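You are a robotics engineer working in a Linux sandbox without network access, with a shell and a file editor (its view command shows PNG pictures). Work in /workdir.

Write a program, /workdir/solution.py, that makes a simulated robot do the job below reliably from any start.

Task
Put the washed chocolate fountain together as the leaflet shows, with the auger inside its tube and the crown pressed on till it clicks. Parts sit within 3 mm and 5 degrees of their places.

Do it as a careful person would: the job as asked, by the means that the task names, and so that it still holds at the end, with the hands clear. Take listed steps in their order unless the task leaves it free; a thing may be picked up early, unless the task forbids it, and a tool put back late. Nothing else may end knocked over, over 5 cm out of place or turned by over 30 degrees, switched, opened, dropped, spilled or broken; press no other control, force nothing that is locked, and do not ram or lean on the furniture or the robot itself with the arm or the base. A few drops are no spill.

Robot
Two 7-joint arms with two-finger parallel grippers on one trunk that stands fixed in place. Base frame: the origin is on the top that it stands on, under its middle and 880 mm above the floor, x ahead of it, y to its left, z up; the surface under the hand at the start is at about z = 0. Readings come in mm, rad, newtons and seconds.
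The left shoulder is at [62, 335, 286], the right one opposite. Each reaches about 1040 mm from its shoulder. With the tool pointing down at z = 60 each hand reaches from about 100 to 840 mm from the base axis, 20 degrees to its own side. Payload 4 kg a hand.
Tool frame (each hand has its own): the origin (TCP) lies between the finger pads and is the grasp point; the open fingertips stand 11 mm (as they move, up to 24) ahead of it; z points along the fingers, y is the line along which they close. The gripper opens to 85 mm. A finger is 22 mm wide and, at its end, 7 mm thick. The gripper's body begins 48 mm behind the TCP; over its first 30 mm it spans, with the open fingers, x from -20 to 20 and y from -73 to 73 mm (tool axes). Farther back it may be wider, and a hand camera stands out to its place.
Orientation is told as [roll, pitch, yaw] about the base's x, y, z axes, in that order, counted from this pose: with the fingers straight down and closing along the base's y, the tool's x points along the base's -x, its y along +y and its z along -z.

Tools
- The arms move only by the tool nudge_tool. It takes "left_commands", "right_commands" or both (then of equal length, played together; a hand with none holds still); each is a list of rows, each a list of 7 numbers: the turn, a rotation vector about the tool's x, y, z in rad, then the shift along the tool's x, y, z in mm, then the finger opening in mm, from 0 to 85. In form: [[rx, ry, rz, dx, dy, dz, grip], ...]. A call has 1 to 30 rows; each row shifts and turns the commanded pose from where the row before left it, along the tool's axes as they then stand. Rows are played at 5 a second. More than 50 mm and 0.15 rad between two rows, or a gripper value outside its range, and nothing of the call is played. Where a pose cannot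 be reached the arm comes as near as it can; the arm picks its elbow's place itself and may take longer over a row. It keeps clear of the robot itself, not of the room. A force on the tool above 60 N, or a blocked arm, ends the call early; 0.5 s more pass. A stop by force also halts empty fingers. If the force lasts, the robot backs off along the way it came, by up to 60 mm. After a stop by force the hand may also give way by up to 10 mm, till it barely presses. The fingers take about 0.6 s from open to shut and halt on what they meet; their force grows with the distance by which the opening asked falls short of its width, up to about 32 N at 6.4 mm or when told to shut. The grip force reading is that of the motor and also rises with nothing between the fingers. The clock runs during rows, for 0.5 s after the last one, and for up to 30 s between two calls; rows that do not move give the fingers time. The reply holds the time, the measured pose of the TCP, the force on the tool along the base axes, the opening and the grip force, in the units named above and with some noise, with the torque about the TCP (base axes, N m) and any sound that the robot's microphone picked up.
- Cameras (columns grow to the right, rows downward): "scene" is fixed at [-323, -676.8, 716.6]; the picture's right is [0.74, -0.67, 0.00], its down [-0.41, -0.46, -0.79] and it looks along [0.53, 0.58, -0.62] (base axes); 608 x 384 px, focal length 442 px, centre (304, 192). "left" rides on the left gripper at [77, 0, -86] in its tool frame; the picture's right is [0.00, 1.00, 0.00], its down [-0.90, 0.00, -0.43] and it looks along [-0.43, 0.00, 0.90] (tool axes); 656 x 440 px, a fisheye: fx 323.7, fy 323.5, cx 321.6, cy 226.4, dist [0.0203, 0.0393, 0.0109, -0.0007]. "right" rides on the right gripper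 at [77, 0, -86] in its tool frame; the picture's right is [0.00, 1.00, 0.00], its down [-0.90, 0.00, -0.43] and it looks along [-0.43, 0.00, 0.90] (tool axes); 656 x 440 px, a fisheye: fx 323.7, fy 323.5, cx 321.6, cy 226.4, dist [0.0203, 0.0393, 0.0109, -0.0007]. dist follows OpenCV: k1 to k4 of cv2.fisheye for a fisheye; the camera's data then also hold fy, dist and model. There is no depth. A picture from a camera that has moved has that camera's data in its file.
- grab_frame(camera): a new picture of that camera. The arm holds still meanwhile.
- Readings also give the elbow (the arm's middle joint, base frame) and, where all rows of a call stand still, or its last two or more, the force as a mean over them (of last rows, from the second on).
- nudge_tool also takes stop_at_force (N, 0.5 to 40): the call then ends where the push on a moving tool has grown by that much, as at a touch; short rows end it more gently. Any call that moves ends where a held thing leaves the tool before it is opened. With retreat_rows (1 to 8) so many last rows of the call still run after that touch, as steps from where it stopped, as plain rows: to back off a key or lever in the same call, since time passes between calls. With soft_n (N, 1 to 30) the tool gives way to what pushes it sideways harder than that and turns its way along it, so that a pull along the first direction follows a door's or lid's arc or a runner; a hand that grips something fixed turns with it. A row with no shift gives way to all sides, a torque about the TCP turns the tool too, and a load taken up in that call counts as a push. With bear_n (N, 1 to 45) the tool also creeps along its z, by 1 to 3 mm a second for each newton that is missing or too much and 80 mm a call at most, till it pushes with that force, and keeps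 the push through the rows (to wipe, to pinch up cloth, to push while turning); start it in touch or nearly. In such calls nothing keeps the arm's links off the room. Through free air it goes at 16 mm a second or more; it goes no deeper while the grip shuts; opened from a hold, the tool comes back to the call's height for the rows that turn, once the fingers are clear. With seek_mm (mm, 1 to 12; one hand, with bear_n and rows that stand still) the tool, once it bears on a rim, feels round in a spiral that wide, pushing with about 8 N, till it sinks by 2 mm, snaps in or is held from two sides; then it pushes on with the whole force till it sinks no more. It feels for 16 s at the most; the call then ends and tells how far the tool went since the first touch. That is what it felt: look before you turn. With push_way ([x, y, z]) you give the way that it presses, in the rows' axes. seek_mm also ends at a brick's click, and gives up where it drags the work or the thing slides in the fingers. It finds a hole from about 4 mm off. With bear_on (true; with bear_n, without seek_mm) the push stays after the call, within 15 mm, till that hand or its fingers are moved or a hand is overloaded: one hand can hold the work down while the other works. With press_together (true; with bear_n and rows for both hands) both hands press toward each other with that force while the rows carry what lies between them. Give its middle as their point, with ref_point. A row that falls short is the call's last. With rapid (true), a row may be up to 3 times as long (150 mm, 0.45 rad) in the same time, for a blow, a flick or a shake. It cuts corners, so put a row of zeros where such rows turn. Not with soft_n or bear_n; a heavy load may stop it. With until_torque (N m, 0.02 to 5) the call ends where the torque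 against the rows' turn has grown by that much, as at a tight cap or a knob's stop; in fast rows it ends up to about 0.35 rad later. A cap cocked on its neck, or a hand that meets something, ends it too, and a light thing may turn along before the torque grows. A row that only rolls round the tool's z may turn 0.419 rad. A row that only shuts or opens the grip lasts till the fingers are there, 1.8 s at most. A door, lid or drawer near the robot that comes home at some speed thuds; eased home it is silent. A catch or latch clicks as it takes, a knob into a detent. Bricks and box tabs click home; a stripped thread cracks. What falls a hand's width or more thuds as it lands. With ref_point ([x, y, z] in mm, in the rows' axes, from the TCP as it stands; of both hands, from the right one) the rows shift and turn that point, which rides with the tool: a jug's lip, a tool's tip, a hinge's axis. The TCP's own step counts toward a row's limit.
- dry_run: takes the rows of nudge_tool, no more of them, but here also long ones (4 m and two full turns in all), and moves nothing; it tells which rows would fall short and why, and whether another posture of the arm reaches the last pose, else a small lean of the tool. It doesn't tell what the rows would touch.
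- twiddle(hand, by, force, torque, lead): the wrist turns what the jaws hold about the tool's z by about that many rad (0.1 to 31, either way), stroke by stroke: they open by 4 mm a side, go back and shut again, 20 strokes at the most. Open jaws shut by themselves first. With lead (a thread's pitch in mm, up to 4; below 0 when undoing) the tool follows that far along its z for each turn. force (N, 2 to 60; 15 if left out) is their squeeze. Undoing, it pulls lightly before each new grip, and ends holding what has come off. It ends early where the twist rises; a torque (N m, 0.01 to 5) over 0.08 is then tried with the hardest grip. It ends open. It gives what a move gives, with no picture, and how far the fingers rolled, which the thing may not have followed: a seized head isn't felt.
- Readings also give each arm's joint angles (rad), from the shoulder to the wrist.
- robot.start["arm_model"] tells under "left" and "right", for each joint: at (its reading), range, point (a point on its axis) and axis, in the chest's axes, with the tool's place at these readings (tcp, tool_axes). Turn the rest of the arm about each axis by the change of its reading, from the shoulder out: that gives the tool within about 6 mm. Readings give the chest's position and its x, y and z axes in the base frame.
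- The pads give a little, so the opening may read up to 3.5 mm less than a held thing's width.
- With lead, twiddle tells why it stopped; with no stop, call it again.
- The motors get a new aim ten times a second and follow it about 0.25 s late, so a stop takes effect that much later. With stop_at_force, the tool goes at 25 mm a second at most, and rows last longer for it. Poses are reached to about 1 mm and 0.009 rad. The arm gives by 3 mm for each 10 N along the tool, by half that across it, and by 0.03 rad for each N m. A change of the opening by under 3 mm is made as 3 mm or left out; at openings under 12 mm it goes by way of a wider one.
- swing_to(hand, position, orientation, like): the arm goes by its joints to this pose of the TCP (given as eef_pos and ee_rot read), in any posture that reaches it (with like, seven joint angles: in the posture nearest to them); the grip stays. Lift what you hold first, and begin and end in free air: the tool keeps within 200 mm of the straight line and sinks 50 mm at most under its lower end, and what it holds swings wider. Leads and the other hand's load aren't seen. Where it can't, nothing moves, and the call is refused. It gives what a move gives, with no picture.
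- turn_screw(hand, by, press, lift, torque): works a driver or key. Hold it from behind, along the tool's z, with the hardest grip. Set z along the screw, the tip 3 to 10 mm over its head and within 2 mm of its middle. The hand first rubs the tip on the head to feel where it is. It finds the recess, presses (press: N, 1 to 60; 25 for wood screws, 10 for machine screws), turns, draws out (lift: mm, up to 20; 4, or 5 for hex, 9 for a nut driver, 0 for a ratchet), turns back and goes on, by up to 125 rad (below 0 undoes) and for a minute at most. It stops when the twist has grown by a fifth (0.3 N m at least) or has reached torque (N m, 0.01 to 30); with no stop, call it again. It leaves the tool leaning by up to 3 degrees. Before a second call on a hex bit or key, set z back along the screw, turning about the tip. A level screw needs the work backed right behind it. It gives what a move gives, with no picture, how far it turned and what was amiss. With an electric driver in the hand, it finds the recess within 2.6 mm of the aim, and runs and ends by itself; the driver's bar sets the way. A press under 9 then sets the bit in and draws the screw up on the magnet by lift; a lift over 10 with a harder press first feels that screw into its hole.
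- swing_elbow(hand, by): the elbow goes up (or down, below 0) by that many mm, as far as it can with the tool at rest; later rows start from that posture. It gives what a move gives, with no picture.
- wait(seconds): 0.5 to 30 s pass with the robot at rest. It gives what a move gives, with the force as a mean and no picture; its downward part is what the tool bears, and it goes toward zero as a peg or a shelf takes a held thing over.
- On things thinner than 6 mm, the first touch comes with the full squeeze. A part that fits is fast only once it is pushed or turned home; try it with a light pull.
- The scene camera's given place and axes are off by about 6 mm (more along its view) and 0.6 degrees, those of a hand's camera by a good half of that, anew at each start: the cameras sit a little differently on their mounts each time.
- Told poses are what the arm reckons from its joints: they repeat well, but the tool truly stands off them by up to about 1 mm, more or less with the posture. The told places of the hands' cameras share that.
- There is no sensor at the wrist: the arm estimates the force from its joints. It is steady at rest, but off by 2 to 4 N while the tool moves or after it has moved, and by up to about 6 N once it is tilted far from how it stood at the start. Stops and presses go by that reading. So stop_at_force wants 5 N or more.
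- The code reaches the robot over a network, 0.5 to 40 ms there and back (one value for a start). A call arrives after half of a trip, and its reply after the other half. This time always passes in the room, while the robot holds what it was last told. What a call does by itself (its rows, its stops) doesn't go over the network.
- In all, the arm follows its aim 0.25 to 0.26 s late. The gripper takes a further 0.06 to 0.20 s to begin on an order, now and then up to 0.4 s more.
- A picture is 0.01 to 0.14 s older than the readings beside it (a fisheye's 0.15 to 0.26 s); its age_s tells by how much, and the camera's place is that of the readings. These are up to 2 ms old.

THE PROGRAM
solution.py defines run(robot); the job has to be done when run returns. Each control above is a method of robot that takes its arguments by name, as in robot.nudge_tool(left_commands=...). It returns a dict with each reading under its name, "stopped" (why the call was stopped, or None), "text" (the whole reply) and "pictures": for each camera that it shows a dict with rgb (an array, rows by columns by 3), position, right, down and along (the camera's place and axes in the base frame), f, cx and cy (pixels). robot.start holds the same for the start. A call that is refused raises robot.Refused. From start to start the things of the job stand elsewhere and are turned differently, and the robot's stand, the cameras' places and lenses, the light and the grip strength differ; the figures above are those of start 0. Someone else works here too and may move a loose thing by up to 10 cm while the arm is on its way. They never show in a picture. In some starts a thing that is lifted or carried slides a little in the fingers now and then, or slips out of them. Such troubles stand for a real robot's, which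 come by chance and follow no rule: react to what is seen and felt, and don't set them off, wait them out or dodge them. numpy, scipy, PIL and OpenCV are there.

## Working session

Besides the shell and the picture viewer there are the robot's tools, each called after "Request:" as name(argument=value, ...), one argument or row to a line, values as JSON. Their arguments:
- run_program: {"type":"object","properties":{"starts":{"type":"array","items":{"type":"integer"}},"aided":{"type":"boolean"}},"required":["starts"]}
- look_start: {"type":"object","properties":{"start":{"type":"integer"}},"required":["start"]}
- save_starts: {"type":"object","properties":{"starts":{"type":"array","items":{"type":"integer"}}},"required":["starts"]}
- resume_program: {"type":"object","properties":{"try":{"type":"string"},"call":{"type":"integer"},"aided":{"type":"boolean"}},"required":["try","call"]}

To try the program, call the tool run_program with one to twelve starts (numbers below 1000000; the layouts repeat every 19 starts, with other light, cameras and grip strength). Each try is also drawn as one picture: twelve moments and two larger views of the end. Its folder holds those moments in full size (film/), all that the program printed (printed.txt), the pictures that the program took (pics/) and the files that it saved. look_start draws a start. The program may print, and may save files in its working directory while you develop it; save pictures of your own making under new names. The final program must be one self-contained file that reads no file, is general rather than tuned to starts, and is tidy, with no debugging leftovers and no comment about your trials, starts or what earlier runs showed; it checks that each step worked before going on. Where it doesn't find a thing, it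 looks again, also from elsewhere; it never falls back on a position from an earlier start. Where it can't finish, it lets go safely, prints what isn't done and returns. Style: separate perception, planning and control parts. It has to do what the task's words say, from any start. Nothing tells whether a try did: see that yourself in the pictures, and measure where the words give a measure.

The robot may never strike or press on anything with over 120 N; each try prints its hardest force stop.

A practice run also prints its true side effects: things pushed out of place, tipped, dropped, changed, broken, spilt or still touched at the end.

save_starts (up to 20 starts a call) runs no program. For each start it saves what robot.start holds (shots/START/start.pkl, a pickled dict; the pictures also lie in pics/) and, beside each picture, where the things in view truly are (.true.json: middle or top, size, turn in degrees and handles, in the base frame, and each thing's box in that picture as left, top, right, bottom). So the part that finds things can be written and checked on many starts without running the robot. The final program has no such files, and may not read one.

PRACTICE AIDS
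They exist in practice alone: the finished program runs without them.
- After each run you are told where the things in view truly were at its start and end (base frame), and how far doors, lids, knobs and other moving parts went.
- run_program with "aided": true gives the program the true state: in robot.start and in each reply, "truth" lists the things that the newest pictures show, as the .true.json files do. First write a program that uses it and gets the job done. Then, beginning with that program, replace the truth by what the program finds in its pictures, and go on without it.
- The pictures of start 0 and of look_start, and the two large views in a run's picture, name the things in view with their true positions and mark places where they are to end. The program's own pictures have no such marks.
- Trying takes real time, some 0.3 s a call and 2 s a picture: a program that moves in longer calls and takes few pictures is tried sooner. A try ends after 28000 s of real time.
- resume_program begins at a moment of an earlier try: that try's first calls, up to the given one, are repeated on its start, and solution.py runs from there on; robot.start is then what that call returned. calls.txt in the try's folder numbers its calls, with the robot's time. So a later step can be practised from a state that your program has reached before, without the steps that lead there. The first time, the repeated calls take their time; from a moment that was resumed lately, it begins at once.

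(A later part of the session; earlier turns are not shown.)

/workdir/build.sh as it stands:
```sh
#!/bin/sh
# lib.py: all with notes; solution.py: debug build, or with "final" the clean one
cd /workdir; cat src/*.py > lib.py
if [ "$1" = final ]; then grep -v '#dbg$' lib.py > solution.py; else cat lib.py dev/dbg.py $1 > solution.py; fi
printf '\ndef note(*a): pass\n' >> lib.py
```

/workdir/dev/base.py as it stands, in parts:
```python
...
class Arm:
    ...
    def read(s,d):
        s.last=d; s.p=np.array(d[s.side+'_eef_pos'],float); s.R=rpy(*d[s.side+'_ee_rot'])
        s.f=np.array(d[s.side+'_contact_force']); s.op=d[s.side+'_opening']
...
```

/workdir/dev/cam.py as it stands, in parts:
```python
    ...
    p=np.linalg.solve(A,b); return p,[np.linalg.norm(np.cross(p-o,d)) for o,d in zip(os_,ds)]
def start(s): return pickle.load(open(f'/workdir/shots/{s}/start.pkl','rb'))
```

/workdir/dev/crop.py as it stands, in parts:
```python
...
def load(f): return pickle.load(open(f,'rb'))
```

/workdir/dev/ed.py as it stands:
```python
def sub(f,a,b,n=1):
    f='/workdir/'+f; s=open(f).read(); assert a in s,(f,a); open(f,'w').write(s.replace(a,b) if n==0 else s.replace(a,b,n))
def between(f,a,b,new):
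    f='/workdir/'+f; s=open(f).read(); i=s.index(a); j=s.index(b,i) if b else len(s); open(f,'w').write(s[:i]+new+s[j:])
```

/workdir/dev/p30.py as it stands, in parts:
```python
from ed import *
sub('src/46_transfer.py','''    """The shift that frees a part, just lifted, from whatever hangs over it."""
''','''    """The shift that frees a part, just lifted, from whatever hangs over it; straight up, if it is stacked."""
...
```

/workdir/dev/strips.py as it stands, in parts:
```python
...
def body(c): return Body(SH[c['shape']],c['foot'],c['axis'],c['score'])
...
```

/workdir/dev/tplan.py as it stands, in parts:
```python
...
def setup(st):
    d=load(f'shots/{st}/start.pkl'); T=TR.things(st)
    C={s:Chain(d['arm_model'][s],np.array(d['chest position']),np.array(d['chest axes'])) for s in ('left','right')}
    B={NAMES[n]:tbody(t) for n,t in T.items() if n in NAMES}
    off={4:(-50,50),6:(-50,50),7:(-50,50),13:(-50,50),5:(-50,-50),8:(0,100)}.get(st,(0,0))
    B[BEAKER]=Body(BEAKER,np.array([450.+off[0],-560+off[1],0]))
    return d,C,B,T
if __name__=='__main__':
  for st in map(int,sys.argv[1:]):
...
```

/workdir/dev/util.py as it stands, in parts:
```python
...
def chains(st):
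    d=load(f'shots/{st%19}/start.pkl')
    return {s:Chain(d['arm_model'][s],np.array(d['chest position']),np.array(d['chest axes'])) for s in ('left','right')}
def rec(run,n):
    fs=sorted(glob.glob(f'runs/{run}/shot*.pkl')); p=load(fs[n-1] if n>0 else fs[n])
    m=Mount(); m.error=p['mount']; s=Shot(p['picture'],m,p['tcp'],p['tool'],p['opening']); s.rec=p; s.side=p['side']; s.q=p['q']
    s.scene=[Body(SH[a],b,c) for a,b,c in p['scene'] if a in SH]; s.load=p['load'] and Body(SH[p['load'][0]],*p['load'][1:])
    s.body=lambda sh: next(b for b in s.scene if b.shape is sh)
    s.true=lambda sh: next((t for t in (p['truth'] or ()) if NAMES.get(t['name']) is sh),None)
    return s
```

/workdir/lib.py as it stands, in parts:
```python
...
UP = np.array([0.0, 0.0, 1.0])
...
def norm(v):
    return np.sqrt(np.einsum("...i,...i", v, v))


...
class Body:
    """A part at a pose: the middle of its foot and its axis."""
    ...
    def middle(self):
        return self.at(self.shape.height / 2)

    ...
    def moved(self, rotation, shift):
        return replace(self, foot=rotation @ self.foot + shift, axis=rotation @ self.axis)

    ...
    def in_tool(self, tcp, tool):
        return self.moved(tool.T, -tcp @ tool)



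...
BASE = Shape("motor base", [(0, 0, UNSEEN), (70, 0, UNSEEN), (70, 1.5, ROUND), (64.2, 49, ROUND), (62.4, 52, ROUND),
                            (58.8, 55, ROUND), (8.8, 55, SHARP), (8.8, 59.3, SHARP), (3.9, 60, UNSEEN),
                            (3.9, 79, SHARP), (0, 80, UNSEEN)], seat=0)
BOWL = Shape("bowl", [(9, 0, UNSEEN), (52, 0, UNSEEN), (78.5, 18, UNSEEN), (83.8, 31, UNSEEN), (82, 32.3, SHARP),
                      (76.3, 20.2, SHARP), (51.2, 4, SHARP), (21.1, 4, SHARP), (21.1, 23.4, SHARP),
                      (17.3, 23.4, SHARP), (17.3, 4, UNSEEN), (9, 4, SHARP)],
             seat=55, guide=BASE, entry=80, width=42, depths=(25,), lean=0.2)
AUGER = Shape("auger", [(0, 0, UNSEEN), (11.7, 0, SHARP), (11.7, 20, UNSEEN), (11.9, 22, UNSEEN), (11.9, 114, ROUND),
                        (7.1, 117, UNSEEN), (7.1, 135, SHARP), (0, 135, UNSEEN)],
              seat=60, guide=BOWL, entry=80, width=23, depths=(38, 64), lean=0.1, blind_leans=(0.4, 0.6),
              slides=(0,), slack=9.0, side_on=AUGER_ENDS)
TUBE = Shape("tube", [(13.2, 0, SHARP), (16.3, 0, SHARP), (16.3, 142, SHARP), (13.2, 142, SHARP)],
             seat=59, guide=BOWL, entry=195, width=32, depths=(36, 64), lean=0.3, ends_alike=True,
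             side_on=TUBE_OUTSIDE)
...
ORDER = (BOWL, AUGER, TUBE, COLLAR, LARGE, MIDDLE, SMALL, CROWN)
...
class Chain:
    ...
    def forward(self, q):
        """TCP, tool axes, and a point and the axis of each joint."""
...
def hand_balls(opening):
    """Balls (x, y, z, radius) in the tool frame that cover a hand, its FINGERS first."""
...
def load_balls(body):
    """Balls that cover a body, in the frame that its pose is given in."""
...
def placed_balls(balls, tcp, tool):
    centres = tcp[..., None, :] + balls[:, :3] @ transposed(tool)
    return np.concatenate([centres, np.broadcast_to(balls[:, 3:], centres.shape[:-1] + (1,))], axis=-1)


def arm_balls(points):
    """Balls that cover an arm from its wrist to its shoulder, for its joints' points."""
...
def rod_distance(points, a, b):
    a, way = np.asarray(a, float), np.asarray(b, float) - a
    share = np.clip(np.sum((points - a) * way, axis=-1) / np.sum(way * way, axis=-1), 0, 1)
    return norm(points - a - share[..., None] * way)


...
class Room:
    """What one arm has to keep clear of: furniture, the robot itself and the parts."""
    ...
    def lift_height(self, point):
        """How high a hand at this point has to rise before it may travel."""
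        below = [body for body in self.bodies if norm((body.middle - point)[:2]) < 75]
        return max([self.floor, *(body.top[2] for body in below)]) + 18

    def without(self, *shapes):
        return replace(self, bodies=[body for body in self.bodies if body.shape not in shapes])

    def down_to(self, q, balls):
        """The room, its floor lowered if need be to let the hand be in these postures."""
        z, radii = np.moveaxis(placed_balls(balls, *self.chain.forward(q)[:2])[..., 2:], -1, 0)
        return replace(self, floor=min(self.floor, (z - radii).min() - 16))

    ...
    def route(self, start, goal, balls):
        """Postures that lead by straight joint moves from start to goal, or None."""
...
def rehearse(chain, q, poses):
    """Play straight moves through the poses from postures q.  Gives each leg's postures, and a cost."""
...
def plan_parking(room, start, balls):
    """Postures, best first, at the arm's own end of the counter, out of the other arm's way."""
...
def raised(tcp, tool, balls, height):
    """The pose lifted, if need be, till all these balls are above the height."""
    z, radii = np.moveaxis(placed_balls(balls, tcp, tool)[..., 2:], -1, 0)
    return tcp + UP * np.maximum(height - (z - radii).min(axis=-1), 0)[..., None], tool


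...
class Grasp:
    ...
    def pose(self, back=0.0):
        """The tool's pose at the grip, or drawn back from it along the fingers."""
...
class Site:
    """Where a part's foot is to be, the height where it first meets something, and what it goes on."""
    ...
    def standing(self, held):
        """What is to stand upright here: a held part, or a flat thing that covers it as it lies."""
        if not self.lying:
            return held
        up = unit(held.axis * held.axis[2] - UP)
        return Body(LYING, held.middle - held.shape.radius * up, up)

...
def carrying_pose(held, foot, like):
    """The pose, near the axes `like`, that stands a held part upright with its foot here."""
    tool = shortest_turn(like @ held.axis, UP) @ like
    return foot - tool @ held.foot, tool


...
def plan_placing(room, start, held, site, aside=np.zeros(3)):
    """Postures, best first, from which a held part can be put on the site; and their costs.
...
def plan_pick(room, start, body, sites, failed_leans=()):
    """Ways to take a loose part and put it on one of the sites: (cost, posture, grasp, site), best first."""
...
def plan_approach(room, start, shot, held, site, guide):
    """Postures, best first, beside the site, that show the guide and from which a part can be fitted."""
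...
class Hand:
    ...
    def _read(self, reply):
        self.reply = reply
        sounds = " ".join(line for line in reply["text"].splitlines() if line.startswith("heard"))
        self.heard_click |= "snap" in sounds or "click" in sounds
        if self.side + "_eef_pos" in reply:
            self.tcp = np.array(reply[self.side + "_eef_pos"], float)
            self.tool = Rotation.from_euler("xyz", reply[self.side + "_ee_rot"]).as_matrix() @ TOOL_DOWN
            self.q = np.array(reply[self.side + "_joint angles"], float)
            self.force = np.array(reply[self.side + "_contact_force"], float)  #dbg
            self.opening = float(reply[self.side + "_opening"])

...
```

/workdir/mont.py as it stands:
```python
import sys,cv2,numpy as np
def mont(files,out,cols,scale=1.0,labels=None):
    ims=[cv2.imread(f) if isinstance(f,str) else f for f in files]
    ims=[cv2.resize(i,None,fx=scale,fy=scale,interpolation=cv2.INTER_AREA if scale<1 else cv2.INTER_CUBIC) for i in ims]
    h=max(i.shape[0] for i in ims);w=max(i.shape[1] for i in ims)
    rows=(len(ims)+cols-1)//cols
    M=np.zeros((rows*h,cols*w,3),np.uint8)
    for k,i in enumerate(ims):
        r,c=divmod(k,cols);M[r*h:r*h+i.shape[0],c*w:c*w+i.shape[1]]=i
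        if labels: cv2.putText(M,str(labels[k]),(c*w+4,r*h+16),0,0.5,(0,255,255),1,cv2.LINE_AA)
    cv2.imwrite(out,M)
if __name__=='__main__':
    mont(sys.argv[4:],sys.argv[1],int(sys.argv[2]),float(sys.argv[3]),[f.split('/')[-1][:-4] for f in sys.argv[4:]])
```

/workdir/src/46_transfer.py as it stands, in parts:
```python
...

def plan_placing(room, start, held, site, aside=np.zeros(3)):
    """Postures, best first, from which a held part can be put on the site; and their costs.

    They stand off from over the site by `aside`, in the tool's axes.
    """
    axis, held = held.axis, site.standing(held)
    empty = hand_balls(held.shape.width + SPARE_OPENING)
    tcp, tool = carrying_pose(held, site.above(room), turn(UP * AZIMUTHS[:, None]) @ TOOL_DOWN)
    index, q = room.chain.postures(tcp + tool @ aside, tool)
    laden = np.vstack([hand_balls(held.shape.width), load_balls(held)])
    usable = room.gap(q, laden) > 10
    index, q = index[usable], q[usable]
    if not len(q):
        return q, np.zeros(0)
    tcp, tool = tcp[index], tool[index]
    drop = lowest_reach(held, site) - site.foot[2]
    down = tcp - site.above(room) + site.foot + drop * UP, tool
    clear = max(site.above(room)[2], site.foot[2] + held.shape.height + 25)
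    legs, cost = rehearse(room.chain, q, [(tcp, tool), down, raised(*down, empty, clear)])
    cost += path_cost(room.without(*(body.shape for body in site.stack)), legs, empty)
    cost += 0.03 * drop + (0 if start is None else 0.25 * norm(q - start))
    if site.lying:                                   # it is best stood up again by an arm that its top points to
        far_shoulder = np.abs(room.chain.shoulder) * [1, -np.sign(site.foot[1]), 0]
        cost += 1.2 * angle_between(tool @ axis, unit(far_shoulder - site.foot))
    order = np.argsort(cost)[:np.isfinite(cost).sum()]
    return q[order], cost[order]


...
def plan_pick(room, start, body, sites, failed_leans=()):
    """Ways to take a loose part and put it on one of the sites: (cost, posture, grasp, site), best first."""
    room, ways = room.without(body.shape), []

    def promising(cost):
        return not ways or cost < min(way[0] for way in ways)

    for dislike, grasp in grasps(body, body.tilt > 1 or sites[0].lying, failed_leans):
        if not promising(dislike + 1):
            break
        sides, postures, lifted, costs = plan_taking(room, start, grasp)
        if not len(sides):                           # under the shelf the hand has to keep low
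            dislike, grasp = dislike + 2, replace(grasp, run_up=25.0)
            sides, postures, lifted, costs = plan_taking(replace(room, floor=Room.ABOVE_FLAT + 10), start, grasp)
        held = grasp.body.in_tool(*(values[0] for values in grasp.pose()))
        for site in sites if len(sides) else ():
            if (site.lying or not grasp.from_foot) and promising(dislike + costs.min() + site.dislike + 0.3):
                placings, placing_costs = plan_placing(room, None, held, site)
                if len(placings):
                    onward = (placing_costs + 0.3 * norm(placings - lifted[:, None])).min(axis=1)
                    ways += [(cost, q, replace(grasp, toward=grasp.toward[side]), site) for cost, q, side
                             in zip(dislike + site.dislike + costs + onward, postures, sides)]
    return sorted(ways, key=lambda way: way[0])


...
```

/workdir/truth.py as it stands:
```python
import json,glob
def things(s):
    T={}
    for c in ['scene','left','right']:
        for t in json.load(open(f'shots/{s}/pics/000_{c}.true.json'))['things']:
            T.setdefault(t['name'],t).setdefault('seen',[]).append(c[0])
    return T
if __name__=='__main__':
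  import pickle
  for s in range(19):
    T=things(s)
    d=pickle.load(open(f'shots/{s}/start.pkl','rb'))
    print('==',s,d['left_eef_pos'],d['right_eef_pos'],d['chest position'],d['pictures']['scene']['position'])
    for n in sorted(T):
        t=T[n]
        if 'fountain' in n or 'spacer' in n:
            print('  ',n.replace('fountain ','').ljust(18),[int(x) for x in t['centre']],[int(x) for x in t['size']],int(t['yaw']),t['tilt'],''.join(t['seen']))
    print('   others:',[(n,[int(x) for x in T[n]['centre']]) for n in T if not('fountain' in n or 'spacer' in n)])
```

```bash
cd /workdir && export OMP_NUM_THREADS=1; grep -h "robot's body\|found no way there" runs/02*/log.txt | cut -c1-200 | sort | uniq -c | sort -rn | head -20; grep -l "robot's body" runs/*/log.txt; python3 - <<'E'
import sys; sys.path.insert(0,'dev')
from util import *
s=rec('029_start71',20); C=chains(71)
print(s.q, s.tcp)
tcp,tool,p,_=C['left'].forward(s.q); print(p, tool)
qo=np.array([0.8,-0.3,1.6,1.9,0.3,1.3,-1.4]); print(C['right'].forward(qo)[2])
a=rec('029_start71',19); print(a.q,a.tcp); print(C['left'].forward(a.q)[2])
A=arm_balls(p); B=arm_balls(C['right'].forward(qo)[2])
print((norm(A[:,None,:3]-B[:,:3])-A[:,None,3]-B[:,3]).round())
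print('post',(rod_distance(A[:,:3],(0,0,100),(-200,0,1000))-A[:,3]).round())
print(C['left'].limits)
E
```

```text
      1 422   swing trouble the left arm refused a move: it found no way there; nothing moved from [-0.8,-0.1,-0.7,2.4,-0.5,0.7,2.2] to [1.1,0.5,-0.8,2.0,-2.3,-1.7,0.3]
      1 416   ! ["right hand out of reach, approached as far as the arm can: row 6 (row 6: the arm would meet the robot's body; short by 21.0 mm and 0.07 rad)"]
      1 411   swing trouble the right arm refused a move: it found no way there; nothing moved from [1.5,1.0,0.4,1.1,-1.5,0.1,0.6] to [1.4,0.7,-0.5,1.5,-1.9,-1.4,0.5]
      1 381   swing trouble the left arm refused a move: it found no way there; nothing moved from [-0.8,-0.1,-0.7,2.4,-0.5,0.7,2.3] to [1.1,0.3,-0.2,2.1,-1.9,-0.9,0.9]
      1 381   swing trouble the left arm refused a move: it found no way there; nothing moved from [-0.8,-0.1,-0.7,2.4,-0.5,0.7,2.3] to [0.2,0.1,-0.7,2.3,-1.4,-0.2,1.5]
      1 312   swing trouble the right arm refused a move: it found no way there; nothing moved from [0.7,0.4,-0.6,1.9,-1.4,-0.8,0.7] to [0.5,-0.1,0.0,2.3,-0.3,0.6,0.6]
      1 290   swing trouble the right arm refused a move: it found no way there; nothing moved from [1.2,0.8,-0.3,1.2,-0.0,-0.0,-0.1] to [1.3,0.7,-0.6,1.6,-2.1,-1.7,0.7]
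      1 268   swing trouble the right arm refused a move: it found no way there; nothing moved from [-1.7,0.5,-2.6,2.4,0.6,1.1,1.9] to [-0.2,-0.0,-1.4,2.3,0.8,1.1,1.8]
      1 253   swing trouble the left arm refused a move: it found no way there; nothing moved from [-0.3,0.0,-1.2,2.1,-1.2,0.2,-0.5] to [0.5,0.3,-0.7,2.0,-1.6,-0.4,-0.0]
      1 249   swing trouble the right arm refused a move: it found no way there; nothing moved from [1.4,0.9,0.1,1.1,-0.4,-0.1,-0.5] to [1.2,0.6,-0.5,1.5,-1.6,-1.0,0.3]
      1 184   swing trouble the right arm refused a move: it found no way there; nothing moved from [0.7,-0.5,0.0,2.4,-1.4,0.2,1.4] to [1.9,-0.1,-0.0,2.4,-2.2,-1.2,0.9]
      1 184   swing trouble the right arm refused a move: it found no way there; nothing moved from [0.7,-0.5,0.0,2.4,-1.4,0.2,1.4] to [0.6,-0.3,-1.1,2.4,-2.3,-0.8,1.3]
      1 183   swing trouble the left arm refused a move: it found no way there; nothing moved from [1.6,0.8,0.8,1.2,-1.3,0.8,1.1] to [1.4,0.7,-0.3,1.4,-1.8,-1.3,1.2]
      1 179   swing trouble the left arm refused a move: it found no way there; nothing moved from [1.6,0.8,0.8,1.2,-1.3,0.8,1.1] to [1.7,0.7,0.2,1.2,-2.2,-1.2,1.3]
      1 1753   swing trouble the right arm refused a move: it found no way there; nothing moved from [1.2,1.1,0.0,1.0,-1.0,0.8,1.5] to [1.3,0.7,-0.6,1.6,-2.1,-1.7,0.7]
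      1 168   swing trouble the left arm refused a move: it found no way there; nothing moved from [1.8,0.6,0.7,1.3,1.7,-0.1,-1.9] to [2.2,0.4,1.0,1.8,0.1,0.4,-0.5]
      1 162   swing trouble the left arm refused a move: it found no way there; nothing moved from [1.8,0.9,1.1,1.3,1.7,-0.2,-2.8] to [1.7,0.7,0.4,1.4,1.6,0.7,-2.7]
      1 162   swing trouble the left arm refused a move: it found no way there; nothing moved from [1.8,0.9,1.1,1.3,1.7,-0.2,-2.8] to [1.6,0.6,0.1,1.3,0.9,1.5,-2.5]
      1 162   swing trouble the left arm refused a move: it found no way there; nothing moved from [1.8,0.9,1.1,1.3,1.7,-0.2,-2.8] to [1.6,0.6,-0.3,1.3,1.1,1.5,-2.6]
      1 162   swing trouble the left arm refused a move: it found no way there; nothing moved from [1.8,0.9,1.1,1.3,1.7,-0.2,-2.8] to [1.4,0.3,0.0,1.8,0.9,0.5,-1.2]
runs/019_start1/log.txt
runs/025_start42/log.txt
runs/029_start71/log.txt
[ 1.83  0.89  1.05  1.34  1.75 -0.16 -2.77] [ 379.  -433.1  359.9]
[[  60.    330.    157.5 ]
 [  65.19  328.63  285.8 ]
 [  29.01  169.34  418.56]
 [ -17.24    9.13  547.03]
 [ 122.74 -136.34  494.79]
 [ 195.95 -208.86  470.38]
 [ 295.14 -329.8   410.75]] [[ 0.44 -0.68  0.59]
 [-0.08 -0.69 -0.72]
 [ 0.9   0.27 -0.36]]
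[[  60.   -330.    157.5 ]
 [  63.81 -333.73  285.8 ]
 [  25.03 -382.84  486.82]
 [ -13.95 -423.26  689.69]
 [ 141.86 -546.04  625.46]
 [ 218.97 -610.43  591.85]
 [ 214.17 -602.64  424.7 ]]
[ 1.51  0.76  0.63  1.23  1.9  -0.74 -1.99] [ 261.5 -435.   293. ]
[[  60.    330.    157.5 ]
 [  65.36  330.32  285.8 ]
 [  79.81  185.35  437.73]
 [  82.97   37.01  587.04]
 [ 203.07 -122.23  526.16]
 [ 266.69 -201.51  496.49]
 [ 264.12 -327.8   386.64]]
[[316. 287. 266. 257. 258. 202. 152. 123. 123.]
 [376. 337. 303. 278. 262. 211. 167. 144. 150.]
 [435. 389. 346. 308. 277. 232. 196. 181. 191.]
 [495. 444. 393. 346. 302. 266. 238. 229. 241.]
 [551. 496. 440. 385. 331. 303. 282. 278. 292.]
 [617. 567. 515. 466. 416. 382. 352. 336. 336.]
 [682. 635. 588. 542. 496. 457. 421. 397. 386.]
 [750. 706. 662. 620. 577. 535. 494. 463. 443.]
 [820. 780. 739. 699. 658. 614. 570. 534. 507.]]
post [291. 226. 156.  86.  19.  57. 109. 167. 228.]
[[-3.05  3.05]
 [-2.2   2.2 ]
 [-3.05  3.05]
 [ 0.03  2.53]
 [-3.05  3.05]
 [-2.04  2.04]
 [-3.05  3.05]]
```

View /workdir/runs/029_start71/film.png

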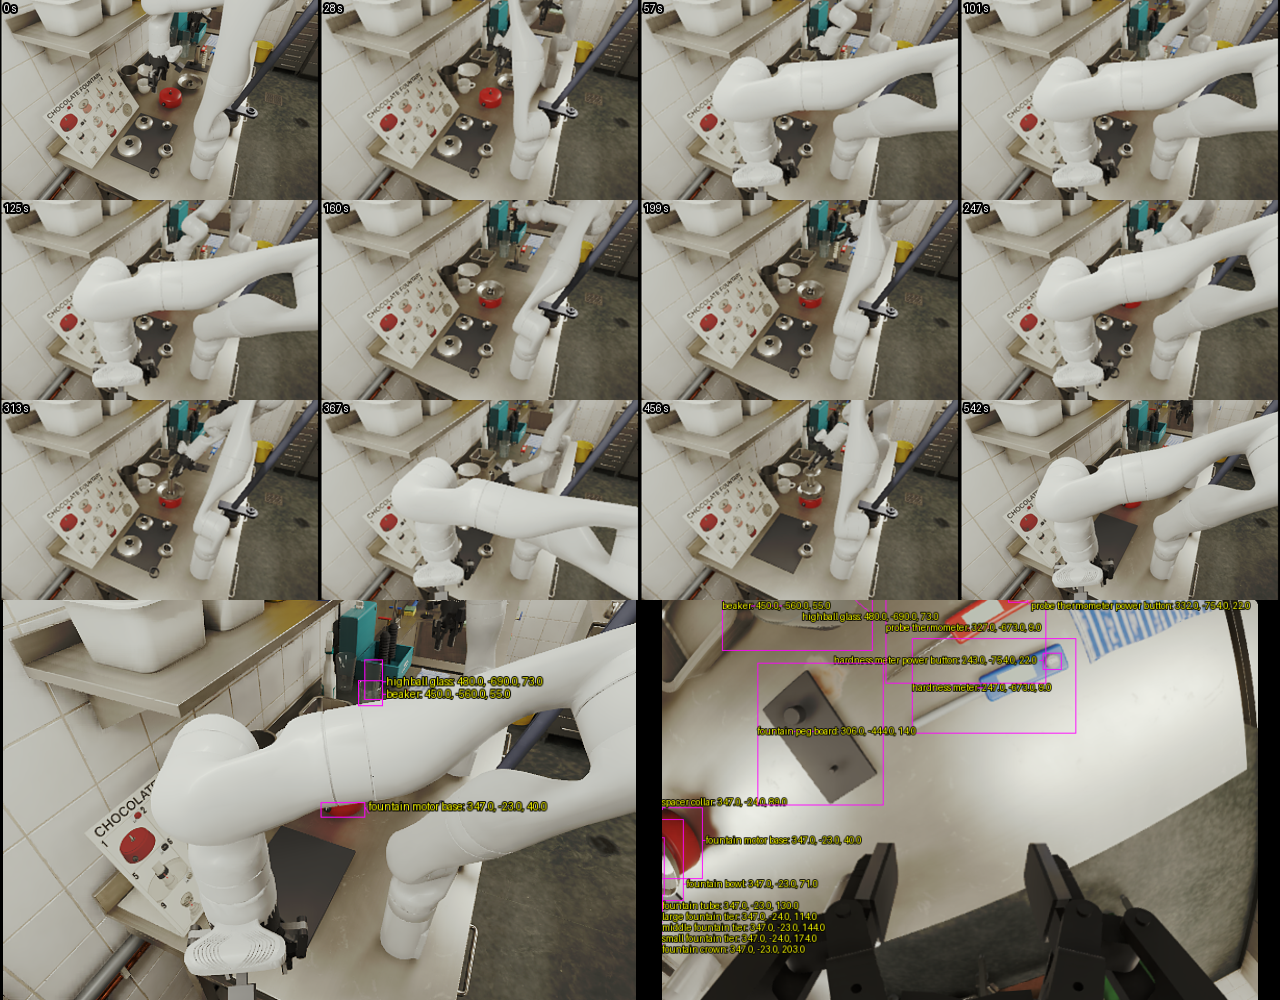

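```bash
cd /workdir && export OMP_NUM_THREADS=1; sed -n 290,352p runs/029_start84/log.txt | cut -c1-220; cat > dev/t84.py <<'E'
from util import *
s=rec('029_start84',32); C=chains(84); side='right'; oth='left'
qo=plan_parking(Room(C[oth],[],[],155),np.zeros(7),hand_balls(85))[0]
tcp,tool,p,_=C[oth].forward(qo); b=placed_balls(hand_balls(85),tcp,tool); ol=np.vstack([b[b[:,3]>10],arm_balls(p)])
ld=s.load; balls=np.vstack([hand_balls(32),load_balls(ld)])
room=Room(C[side],s.scene,ol,90)
print(s.q)
for spot in ([320,-240,0],[290,-130,0],[260,-210,0],[230,-100,0]):
    site=Site(np.array(spot,float),12.0,[])
    goals,costs=plan_placing(room,s.q,ld,site); print(spot,len(goals))
    tried=[]
    for g,c in zip(goals,costs):
        if any(np.abs(g-o)[:6].max()<0.4 for o in tried): continue
        tried.append(g)
        if len(tried)>8: break
        r=room.down_to(np.array([s.q,g]),balls); t=time.time(); way=r.route(s.q,g,balls); t=time.time()-t
        if not way: print(g,c,'none');continue
        qs=np.vstack([np.linspace(u,v,20) for u,v in zip([s.q]+way,way)])
        tcp,tool=C[side].forward(qs)[:2]; m=tcp+tool@ld.middle
        print(g,f'{c:.2f} via{len(way)-1} len {norm(np.diff(m,axis=0)).sum():.0f} xmin {m[:,0].min():.0f} jl {norm(np.diff(qs,axis=0)).sum():.1f} {t:.1f}s')
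E
python3 dev/t84.py
```

```text
528 gripped 41.20 [-0.2,1.0,1.0] [0.1,-0.8,0.1]
530   shot 54 right wall 567
530 load <mid 0.48 [390.5,281.1,123.2] t0.4 err[0.5,0.1,0.2]> change [0.5,-0.3,-0.1] [0.2,-0.1,0.1]
530 CARRY aside [-39.1,82.3,-27.1] 0.00 [0.4]
530 CARRY aside [-78.2,-0.0,-53.9] 0.00 [0.4]
530 CARRY aside [-67.7,47.5,-46.8] 0.00 [0.4]
530 CARRY aside [-39.1,-82.3,-26.8] 0.00 [0.3]
530 CARRY aside [-67.8,-47.5,-46.6] 0.00 [0.4]
530 CARRY aside [-107.0,-0.1,-73.8] 0.52 [0.4]
530 CARRY aside [-92.7,64.9,-64.0] 0.52 [0.5]
530 CARRY aside [-53.5,112.6,-37.1] 0.52 [0.5]
530 CARRY aside [-53.6,-112.6,-36.7] 0.52 [0.4]
530 CARRY aside [-92.7,-65.1,-63.8] 0.52 [0.4]
534   travel right #0 0.40 rad 3.4s tcp [237.9,190.6,262.2] q [1.8,0.6,0.4,1.4,0.5,1.2,-1.7] qerr 0.25
534   shot 55 right wall 572
534 load <mid 0.44 [243.1,190.9,232.8] t0.6 err[0.1,-0.1,-0.2] T1> change [-0.1,0.3,0.2] [-0.0,-0.0,-0.0]
534 marker <bow 0.64 [292.5,107.7,71.1] t0.0 err[0.5,0.7,0.1]> [0.6,0.2,-0.0]
534 guide <tub 0.44 [291.4,108.9,129.9] t0.0 err[-0.6,0.9,-0.1]> [-0.1,0.2,-0.1]
537   shot 56 right wall 577
537 load <mid 0.57 [291.5,108.8,228.2] t1.6 err[0.5,-0.2,-1.8]> change [-1.3,-0.0,2.3] [-1.7,0.1,-1.1]
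540 ease [-0.0,0.3,-0.6] [0.1,-0.2,0.0] False
542 feel [-0.0,-0.0,-8.4] -> [-0.1,-0.4,-8.2] F [0.3,-0.4,-1.0] False
545 feel [-0.0,-0.0,-58.2] -> [0.3,0.3,-58.0] F [-0.1,0.5,-0.1] False
547 feel [-0.0,-0.0,-12.2] -> [0.5,0.4,-10.2] F [-0.3,0.2,2.0] True
547 LOWERED middle tier step [0.0,0.0,0.0] foot [0.8,0.5,-2.0] lowest 0.00
550   shot 57 right wall 593
550 ON SITE <mid 0.53 [291.9,108.8,143.4] t0.4 err[-0.1,-0.2,-0.6]> [0.6,-0.1,-0.5] True
558   travel right #0 1.10 rad 8.6s tcp [215.0,-611.1,289.5] q [0.9,-0.7,1.3,1.9,0.6,1.5,-1.8] qerr 0.12
563   swing left 1.05 rad 3.9s
566   swing left 1.08 rad 3.4s
570   travel left #0 2.07 rad 10.7s tcp [289.8,302.9,143.0] q [0.9,0.4,0.4,2.2,0.3,1.0,-2.6] qerr 0.34
570 PICK small tier left cost 1.45 lean 0.60 depth 9.50 toward [-0.3,1.0,-0.0]   
570   shot 58 left wall 607
570 seen <sma 0.73 [270.9,364.0,22.9] t0.0 err[-0.1,-2.0,-0.1]> [-0.3,-2.4,-0.1]
570 still 0.74 of 0.73
572   shot 59 left wall 610
572 seen <sma 0.70 [270.8,364.6,22.9] t0.0 err[-0.2,-1.4,-0.1]> [-0.0,0.6,-0.0]
572 still 0.67 of 0.70
575 feel [-5.0,16.8,-24.9] -> [-4.9,16.9,-24.7] F [-1.5,-2.5,1.0] False
575 at grip [0.2,0.1,-0.2]
577 gripped 41.20 [-1.4,-2.4,1.0] [0.2,0.0,-0.1]
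578   shot 60 left wall 616
578 load <sma 0.56 [270.1,364.1,122.7] t0.5 err[0.1,-1.9,-0.3]> change [-0.7,-0.4,-0.3] [0.4,0.1,0.3]
578 CARRY aside [-57.7,0.0,-39.6] 0.00 [0.4]
578 CARRY aside [-50.0,35.0,-34.2] 0.00 [0.4]
578 CARRY aside [-50.0,-35.0,-34.3] 0.00 [0.4]
578 CARRY aside [-39.2,82.3,-26.7] 0.38 [0.4]
578 CARRY aside [-67.9,47.5,-46.4] 0.38 [0.4]
578 CARRY aside [-78.4,0.1,-53.7] 0.38 [0.4]
578 CARRY aside [-67.8,-47.5,-46.6] 0.38 [0.4]
578 CARRY aside [-39.1,-82.2,-27.0] 0.38 [0.4]
582   travel left #0 0.64 rad 3.8s tcp [218.5,126.0,263.4] q [1.5,-0.0,-0.1,2.2,0.6,1.2,-2.2] qerr 0.07
582   shot 61 left wall 622
582 load <sma 0.52 [223.6,127.2,233.9] t0.4 err[-0.4,-0.8,-0.1] T1> change [1.2,0.5,0.1] [-0.1,0.0,-0.1]
582 marker <bow 0.65 [292.3,107.3,71.0] t0.0 err[0.3,0.3,-0.0]> [-0.2,-0.3,-0.2]
582 guide <tub 0.54 [291.4,108.1,129.9] t0.1 err[-0.6,0.1,-0.1]> [0.3,-0.6,-0.1]
585   shot 62 left wall 626
585 load <sma 0.55 [291.4,107.1,229.8] t0.8 err[-0.6,0.1,-0.2]> change [-0.4,-0.2,0.6] [0.5,0.0,0.4]
588 ease [-0.1,0.6,0.3] [0.2,-0.1,0.1] False
590 feel [-0.0,-0.0,-9.3] -> [0.0,-1.0,-10.4] F [1.1,0.0,0.8] False
592 feel [-0.0,-0.0,-27.0] -> [-0.2,0.4,-26.7] F [0.2,-0.2,0.4] False
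594 feel [-0.0,-0.0,-12.2] -> [-0.2,-0.1,-8.3] F [0.3,0.0,0.7] True
594 LOWERED small tier step [0.0,0.0,0.0] foot [-0.4,0.1,-0.1] lowest 0.00
[1.5  0.51 0.49 2.02 0.15 1.04 0.71]
[320, -240, 0] 20
[ 1.37  0.4   0.    2.3  -2.3  -1.32  0.38] 1.20 via4 len 1237 xmin 98 jl 4.3 0.3s
[ 1.61  0.88  1.09  1.81  0.14  1.45 -2.1 ] 1.26 via1 len 129 xmin 268 jl 3.0 0.2s
[-1.23  0.87 -1.14  2.01 -0.22  1.15  2.05] 1.45 via4 len 979 xmin 190 jl 5.6 0.5s
[ 0.78  0.54 -0.79  2.28 -2.22 -1.62  0.13] 1.53 via4 len 1297 xmin 165 jl 4.6 0.3s
[ 1.76  0.56  0.72  2.13  0.56  1.22 -2.43] 1.59 via1 len 129 xmin 265 jl 3.2 0.2s
[ 1.36  0.69  0.6   1.8   0.35  1.53 -2.45] 1.82 via1 len 126 xmin 264 jl 3.3 0.2s
[ 1.76  0.56  0.72  2.14 -2.58 -1.22  0.71] 1.98 via4 len 1367 xmin 115 jl 4.4 0.4s
[-1.65  0.77 -1.28  2.38 -0.46  0.74  2.09] 2.13 via3 len 741 xmin 190 jl 5.9 1.0s
[290, -130, 0] 8
[ 1.5   0.55  0.    1.97 -2.42 -1.5   0.46] 1.29 via3 len 1260 xmin 103 jl 4.3 0.3s
[ 1.06  0.65 -0.65  1.95 -2.29 -1.75  0.2 ] 1.46 via4 len 1238 xmin 102 jl 4.6 0.3s
[ 1.59  0.75  0.55  1.64  0.33  1.63 -2.44] 1.49 via1 len 117 xmin 256 jl 3.3 0.2s
[-1.05  0.81 -1.22  2.23 -0.4   0.82  2.03] 2.93 via3 len 883 xmin -106 jl 4.5 0.3s
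[260, -210, 0] 18
[ 1.58  0.9   1.06  1.72  0.    1.69 -2.24] 1.01 via1 len 122 xmin 242 jl 3.2 0.2s
[-1.32  0.81 -1.22  2.22 -0.25  1.03  2.08] 1.03 via3 len 1059 xmin -92 jl 4.8 0.4s
[ 1.7   0.63  0.64  1.94  0.34  1.47 -2.49] 1.47 via1 len 100 xmin 242 jl 3.3 0.2s
[ 1.42  0.5   0.    2.07 -2.56 -1.51  0.35] 1.63 via3 len 1274 xmin 102 jl 4.4 0.3s
[-1.08  0.56 -0.76  2.23 -0.51  1.19  2.48] 1.66 via2 len 838 xmin -92 jl 4.2 0.2s
[ 0.93  0.62 -0.68  2.05 -2.46 -1.73  0.05] 1.69 via3 len 1307 xmin 166 jl 4.7 0.3s
[-1.34  0.5  -0.85  2.39  2.52 -1.06 -0.62] 2.65 via4 len 910 xmin 220 jl 5.5 0.4s
[-0.69  0.35  0.01  2.41  2.38 -1.32 -0.3 ] 3.52 via3 len 777 xmin 260 jl 5.7 0.4s
[230, -100, 0] 6
[ 1.64  0.59 -0.    1.87 -2.54 -1.6   0.42] 1.59 via4 len 1290 xmin 97 jl 4.4 0.4s
[ 1.24  0.69 -0.61  1.85 -2.4  -1.81  0.15] 1.88 via3 len 1275 xmin 163 jl 4.7 0.4s
[ 1.7   0.78  0.54  1.58  0.24  1.73 -2.5 ] 1.91 via1 len 137 xmin 230 jl 3.4 0.2s
```

```bash
cd /workdir && export OMP_NUM_THREADS=1; cat > dev/tcarry.py <<'E'
# planning only: how far, how high and how near the edge each part is carried
from tplan import *
from multiprocessing import Pool
import lib
SHOT={}
for n in range(1,70):
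    try: s=rec('029_start87',n)
    except IndexError: break
    if s.load: SHOT.setdefault(s.load.shape,s)
def one(st):
    d,C,B,T=setup(st); out=[]
    q={s:plan_parking(Room(C[s],[],[],155),np.array(d[s+'_joint angles']),hand_balls(85))[0] for s in C}
    def outline(s):
        tcp,tool,p,_=C[s].forward(q[s]); b=placed_balls(hand_balls(85),tcp,tool); return np.vstack([b[b[:,3]>15],arm_balls(p)])
    stack=[B[BASE]]
    def move(sh,sites,guide):
        t0=time.time()
        R={side:Room(C[side],list(B.values()),outline('left' if side=='right' else 'right'),155 if sh in (BOWL,AUGER) and B[TUBE].tilt<1 or sh is BOWL else 90) for side in C}
        plans=[]
        for side in sorted(C,key=lambda s:-(1 if s=='left' else -1)*B[sh].middle[1]):
            if not plans or plans[0][0]>GOOD:
                w=plan_pick(R[side],q[side],B[sh],sites)
                if w: plans.append((w[0][0]+0.6*((side=='left')!=(B[sh].middle[1]>0)),side,w))
        if not plans: out.append((st,sh.name,'NONE')); return None
        _,side,w=min(plans,key=lambda p:p[0]); cost,q0,g,site=w[0]; room=R[side].without(sh)
        if sh is BOWL: room=replace(room,floor=90)
        grip=g.pose(); held=g.body.in_tool(*grip); lifted=raised(*grip,load_balls(held),room.lift_height(B[sh].middle))
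        qa=rehearse(C[side],q0[None],[(grip[0][None],grip[1][None]),(lifted[0][None],lifted[1][None])])[0][-1][-1][0]
        goals=plan_approach(room,qa,SHOT[sh],held,site,guide) if guide else plan_placing(room,qa,held,site)[0]
        balls=np.vstack([hand_balls(sh.width),load_balls(held)]); way=None; tried=[]
        for goal in goals:
            if len(tried)>=6 or any(np.abs(goal-o)[:6].max()<0.4 for o in tried): continue
            tried.append(goal); way=room.down_to(np.array([qa,goal]),balls).route(qa,goal,balls)
            if way: break
        if not way: out.append((st,sh.name,'NOWAY')); return site,None
        qs=np.vstack([np.linspace(u,v,20) for u,v in zip([qa]+way,way)]); tcp,tool=C[side].forward(qs)[:2]; m=tcp+tool@held.middle
        out.append((st,sh.name+('' if guide else '*'),side[0],g.lean,cost,norm(np.diff(m,axis=0)).sum(),m[:,0].min(),m[:,2].max(),time.time()-t0))
        h=site.standing(held); tcp,tl=carrying_pose(h,site.foot,tool[-1])
        return site,held.moved(tl,tcp)
    for sh in ORDER:
        site=Site(B[BASE].foot+sh.seat*UP,sh.entry,list(stack))
        if sh in B:
            for _ in range(3):
                if B[sh].tilt<1: break
                sp=[np.array(p,float) for p in ([290,-225,0],[320,-270,0],[245,-195,0],[290,-165,0])]
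                sp=[p+[0,B[BASE].foot[1]-15,0] for p in sp]
                sites=[Site(p,12.0,[],0.4*k) for k,p in enumerate(sp)]+[Site(p,12.0,[],0.4*k+3,True) for k,p in enumerate(sp[:3])]
                r=move(sh,sites,None)
                if not r or not r[1]: break
                B[sh]=r[1]
            if B[sh].tilt<1: move(sh,[site],next(b for b in stack if b.shape is sh.guide))
        B[sh]=Body(sh,site.foot); stack.append(B[sh])
    return out
GOOD=float(sys.argv[2]) if len(sys.argv)>2 else 1.8
if __name__=='__main__':
    sts=[s for s in range(19) if glob.glob(f'shots/{s}/start.pkl')]
    with Pool(2) as P: R=sum(P.map(one,sts,1),[])
    pickle.dump(R,open(sys.argv[1],'wb'))
    print([r for r in R if len(r)==3])
    R=[r for r in R if len(r)>3]
    for n in dict.fromkeys(r[1] for r in R):
        v=np.array([r[3:] for r in R if r[1]==n])
        print(f'{n:14s} n{len(v)} lean',np.percentile(np.abs(v[:,0]),[0,50,100]),'cost',v[:,1].mean().round(1),'len',v[:,2].mean().round(),v[:,2].max().round(),'xmin',np.percentile(v[:,3],[0,10,50]).round(),'zmax',np.percentile(v[:,4],[50,100]).round(),'t',v[:,5].mean().round(1))
    print('total',sum(r[5] for r in R)/len(sts))
E
time python3 dev/tcarry.py v/carry_old.pkl
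```

```text
[(12, 'bowl', 'NONE')]
bowl           n18 lean [0.2 0.3 0.4] cost 1.6 len 438.0 1050.0 xmin [135. 166. 205.] zmax [168. 396.] t 0.7
auger          n19 lean [0.   0.2  0.85] cost 2.3 len 479.0 932.0 xmin [121. 182. 223.] zmax [264. 387.] t 1.2
tube*          n9 lean [1.05 1.05 1.3 ] cost 3.9 len 476.0 736.0 xmin [148. 191. 251.] zmax [257. 336.] t 6.2
tube           n19 lean [0.2 0.4 0.6] cost 1.9 len 322.0 622.0 xmin [186. 189. 224.] zmax [284. 284.] t 1.1
spacer collar  n19 lean [0.85 0.85 0.85] cost 2.8 len 823.0 1182.0 xmin [152. 174. 208.] zmax [276. 423.] t 1.1
large tier     n19 lean [0.6 0.6 0.6] cost 2.7 len 350.0 738.0 xmin [128. 232. 282.] zmax [234. 280.] t 1.2
middle tier    n19 lean [0.6 0.6 0.6] cost 1.8 len 191.0 254.0 xmin [176. 231. 287.] zmax [234. 234.] t 0.8
small tier     n19 lean [0.6 0.6 0.6] cost 1.3 len 310.0 385.0 xmin [107. 166. 214.] zmax [234. 234.] t 0.5
crown          n19 lean [0.2 0.2 0.4] cost 1.3 len 207.0 280.0 xmin [141. 182. 232.] zmax [230. 230.] t 0.8
total 3321.589361259412
real	1m45.102s
user	3m19.225s
sys	0m0.335s
```

```bash
cd /workdir && export OMP_NUM_THREADS=1; cp -r src dev/src_028 && cat > dev/p31.py <<'E'
from ed import *
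sub('src/46_transfer.py','''def plan_placing(room, start, held, site, aside=np.zeros(3)):''','''def carrying_cost(a, b):
    """What it costs to carry a part from one posture to another: a short way is a safe one."""
    return 0.0012 * norm((a - b) * Room.LEVERS)


def plan_placing(room, start, held, site, aside=np.zeros(3)):''')
sub('src/46_transfer.py','(0 if start is None else 0.25 * norm(q - start))','(0 if start is None else carrying_cost(start, q))')
sub('src/46_transfer.py','0.3 * norm(placings - lifted[:, None])','carrying_cost(lifted[:, None], placings)')
E
cd dev && python3 p31.py && cd .. && ./build.sh && time python3 dev/tcarry.py v/carry_new.pkl; python3 - <<'E'
import pickle
a=pickle.load(open('/workdir/v/carry_old.pkl','rb'));b=pickle.load(open('/workdir/v/carry_new.pkl','rb'))
for R in (a,b):
    print([ (r[0],r[1][:3],r[2],int(r[5]),int(r[7])) for r in R if len(r)>3 and r[5]>650])
E
```

```text
[(12, 'bowl', 'NONE')]
bowl           n18 lean [0.2 0.2 0.4] cost 1.6 len 465.0 1050.0 xmin [168. 176. 205.] zmax [218. 396.] t 0.8
auger          n19 lean [0.   0.2  0.85] cost 2.6 len 444.0 710.0 xmin [172. 196. 243.] zmax [254. 339.] t 1.3
tube*          n10 lean [1.05 1.05 1.55] cost 3.8 len 375.0 715.0 xmin [198. 202. 243.] zmax [205. 257.] t 5.5
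tube           n19 lean [0.4 0.4 0.6] cost 2.1 len 327.0 750.0 xmin [182. 189. 225.] zmax [284. 284.] t 1.2
spacer collar  n19 lean [0.85 0.85 0.85] cost 3.1 len 621.0 981.0 xmin [126. 150. 215.] zmax [265. 366.] t 1.3
large tier     n19 lean [0.6 0.6 0.6] cost 2.8 len 331.0 721.0 xmin [176. 226. 302.] zmax [234. 253.] t 1.3
middle tier    n19 lean [0.6 0.6 0.6] cost 1.9 len 188.0 254.0 xmin [176. 228. 282.] zmax [234. 234.] t 0.8
small tier     n19 lean [0.6 0.6 0.6] cost 1.5 len 324.0 401.0 xmin [125. 149. 206.] zmax [234. 234.] t 0.6
crown          n19 lean [0.2 0.2 0.4] cost 1.4 len 183.0 280.0 xmin [151. 185. 264.] zmax [230. 230.] t 0.8
total 3056.058019591483
[(0, 'bow', 'r', 757, 274), (0, 'spa', 'l', 922, 307), (1, 'spa', 'l', 919, 295), (2, 'aug', 'r', 694, 360), (2, 'spa', 'l', 876, 281), (3, 'aug', 'r', 718, 387), (3, 'spa', 'l', 756, 275), (4, 'spa', 'l', 985, 313), (6, 'spa', 'l', 1181, 317), (7, 'spa', 'l', 1019, 268), (8, 'bow', 'r', 825, 302), (8, 'spa', 'l', 1004, 228), (8, 'lar', 'l', 738, 280), (9, 'spa', 'l', 899, 273), (10, 'bow', 'r', 1017, 263), (11, 'tub', 'l', 735, 302), (11, 'tub', 'l', 717, 257), (12, 'spa', 'l', 1152, 324), (14, 'aug', 'r', 932, 348), (14, 'spa', 'l', 795, 254), (15, 'bow', 'r', 1050, 395), (15, 'spa', 'l', 954, 260), (16, 'bow', 'r', 751, 267), (16, 'spa', 'l', 960, 423), (17, 'spa', 'l', 724, 294), (18, 'bow', 'r', 892, 259)]
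[(0, 'bow', 'r', 757, 274), (2, 'spa', 'l', 775, 288), (3, 'aug', 'r', 701, 280), (3, 'spa', 'l', 756, 275), (7, 'spa', 'l', 747, 365), (8, 'bow', 'r', 825, 302), (8, 'lar', 'l', 721, 252), (9, 'spa', 'l', 980, 320), (10, 'bow', 'r', 1017, 263), (11, 'tub', 'l', 714, 226), (12, 'spa', 'l', 976, 324), (14, 'tub', 'r', 750, 283), (14, 'spa', 'l', 850, 265), (15, 'bow', 'r', 1050, 395), (16, 'bow', 'r', 751, 267), (16, 'aug', 'r', 710, 247), (17, 'spa', 'l', 724, 294)]
real	1m48.081s
user	3m27.693s
sys	0m0.367s
```

```bash
cd /workdir && export OMP_NUM_THREADS=1; python3 - <<'E'
s=open('dev/tcarry.py').read()
s=s.replace("        h=site.standing(held);","""        if out[-1][5]>650:
            tc,tl=C[side].forward(np.linspace(qa,way[-1],20))[:2]; ms=tc+tl@held.middle
            print(st,sh.name[:3],side[0],qa.round(1),way[-1].round(1),m[0].round(),m[-1].round(),f'via{len(way)-1} len {out[-1][5]:.0f} straight {norm(np.diff(ms,axis=0)).sum():.0f} direct {norm(m[0]-m[-1]):.0f} z {m[:,2].max():.0f}',flush=True)
        h=site.standing(held);""")
open('dev/tcarry.py','w').write(s)
E
python3 dev/tcarry.py v/carry_new.pkl | head -18
```

```text
0 bow r [ 1.6  0.5  0.9  2.2 -0.   0.8 -2. ] [ 1.2  0.6  1.5  2.4  2.4 -1.3  0.1] [ 300. -199.  124.] [ 228. -206.  124.] via2 len 757 straight 615 direct 72 z 275
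3 aug r [ 0.9 -0.6  1.7  2.1 -0.2  1.2  1.9] [ 1.9 -0.1 -0.   2.4 -2.2 -1.2  0.9] [ 316. -424.  240.] [219. -76. 240.] via2 len 702 straight 862 direct 361 z 281
3 spa l [ 1.1 -0.9  2.   2.3  0.1  0.8  2. ] [ 1.6  0.3  0.   2.1 -2.3 -1.2  0.7] [269. 420. 118.] [278.  69. 229.] via3 len 757 straight 965 direct 368 z 276
2 spa l [-1.7  0.9 -1.   2.   0.2  1.1  2.1] [ 0.8  0.4 -1.1  2.2 -2.  -1.4  0.6] [251. 420. 118.] [277.  48. 229.] via2 len 775 straight 803 direct 389 z 288
8 bow r [ 1.6  0.5  0.8  2.   0.   0.8 -1.7] [ 1.4  0.7  1.5  2.3  2.2 -1.3 -0.1] [346. -95. 124.] [ 230. -125.  124.] via2 len 825 straight 584 direct 120 z 302
7 spa l [ 0.9 -0.9  2.1  2.2  0.2  1.1  2.1] [ 1.8  0.7  0.6  1.5  0.3  1.6 -2.3] [196. 486. 118.] [230.  16. 229.] via2 len 748 straight 747 direct 484 z 366
9 spa l [-1.7  0.9 -1.   2.   0.2  1.2  2.1] [ 1.3  0.6 -0.7  1.7 -2.3 -1.7  0.4] [253. 423. 118.] [192.  11. 229.] via2 len 981 straight 1104 direct 431 z 321
10 bow r [ 1.6  0.5  0.9  2.2  0.   0.7 -1.8] [ 1.2  0.6  1.5  2.4  2.4 -1.3  0.1] [ 321. -179.  124.] [ 220. -198.  124.] via3 len 1017 straight 582 direct 103 z 264
8 lar l [-1.5  0.6 -0.7  2.  -0.3  0.7  1.9] [-0.3 -0.3 -1.6  2.2  0.3  1.1 -2. ] [391. 518. 123.] [210. 154. 234.] via3 len 721 straight 459 direct 421 z 253
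11 tub l [ 1.2  1.2  0.   0.4 -0.1  1.   0.2] [ 1.5  0.7  0.   1.6  0.7  0.8 -1.7] [ 363. -534.  124.] [ 290. -225.  124.] via4 len 715 straight 323 direct 317 z 226
12 spa l [ 1.  -0.9  2.   2.3  0.1  0.8  2. ] [ 1.7  0.5 -0.   1.8 -2.5 -1.5  0.7] [258. 418. 118.] [215.  17. 229.] via4 len 977 straight 1267 direct 418 z 325
15 bow r [ 1.6  0.5  0.9  2.2 -0.   0.8 -2. ] [ 1.2  0.6  1.6  2.5  2.4 -1.3  0.1] [ 288. -190.  124.] [ 205. -208.  124.] via3 len 1050 straight 614 direct 85 z 396
14 tub r [-1.8  0.4 -1.   2.  -0.3  1.1  2. ] [-0.8 -0.3 -2.1  1.6  0.3  1.3 -1.7] [ 324. -466.  179.] [220.  11. 284.] via3 len 750 straight 537 direct 499 z 284
14 spa l [-1.6  1.  -1.   2.   0.2  1.3  2.2] [ 0.9  0.4 -1.   2.1 -2.  -1.4  0.7] [233. 432. 118.] [285.  12. 229.] via2 len 851 straight 867 direct 438 z 265
16 bow r [ 1.6  0.5  0.9  2.2 -0.   0.8 -2. ] [ 1.2  0.6  1.6  2.4  2.4 -1.3  0.1] [ 294. -193.  124.] [ 215. -198.  124.] via2 len 752 straight 615 direct 79 z 268
16 aug r [-0.6 -0.  -0.   2.2 -0.2  1.1  2. ] [-0.2  0.3 -1.4  2.   0.4  0.9 -0. ] [ 279. -404.  175.] [259. -34. 175.] via3 len 710 straight 396 direct 371 z 248
17 spa l [ 0.9 -0.9  2.   2.4  0.1  0.8  2. ] [ 1.7  0.2  0.   2.2 -2.1 -1.1  0.8] [230. 410. 118.] [274.  37. 229.] via1 len 724 straight 927 direct 392 z 295
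[(12, 'bowl', 'NONE')]
```

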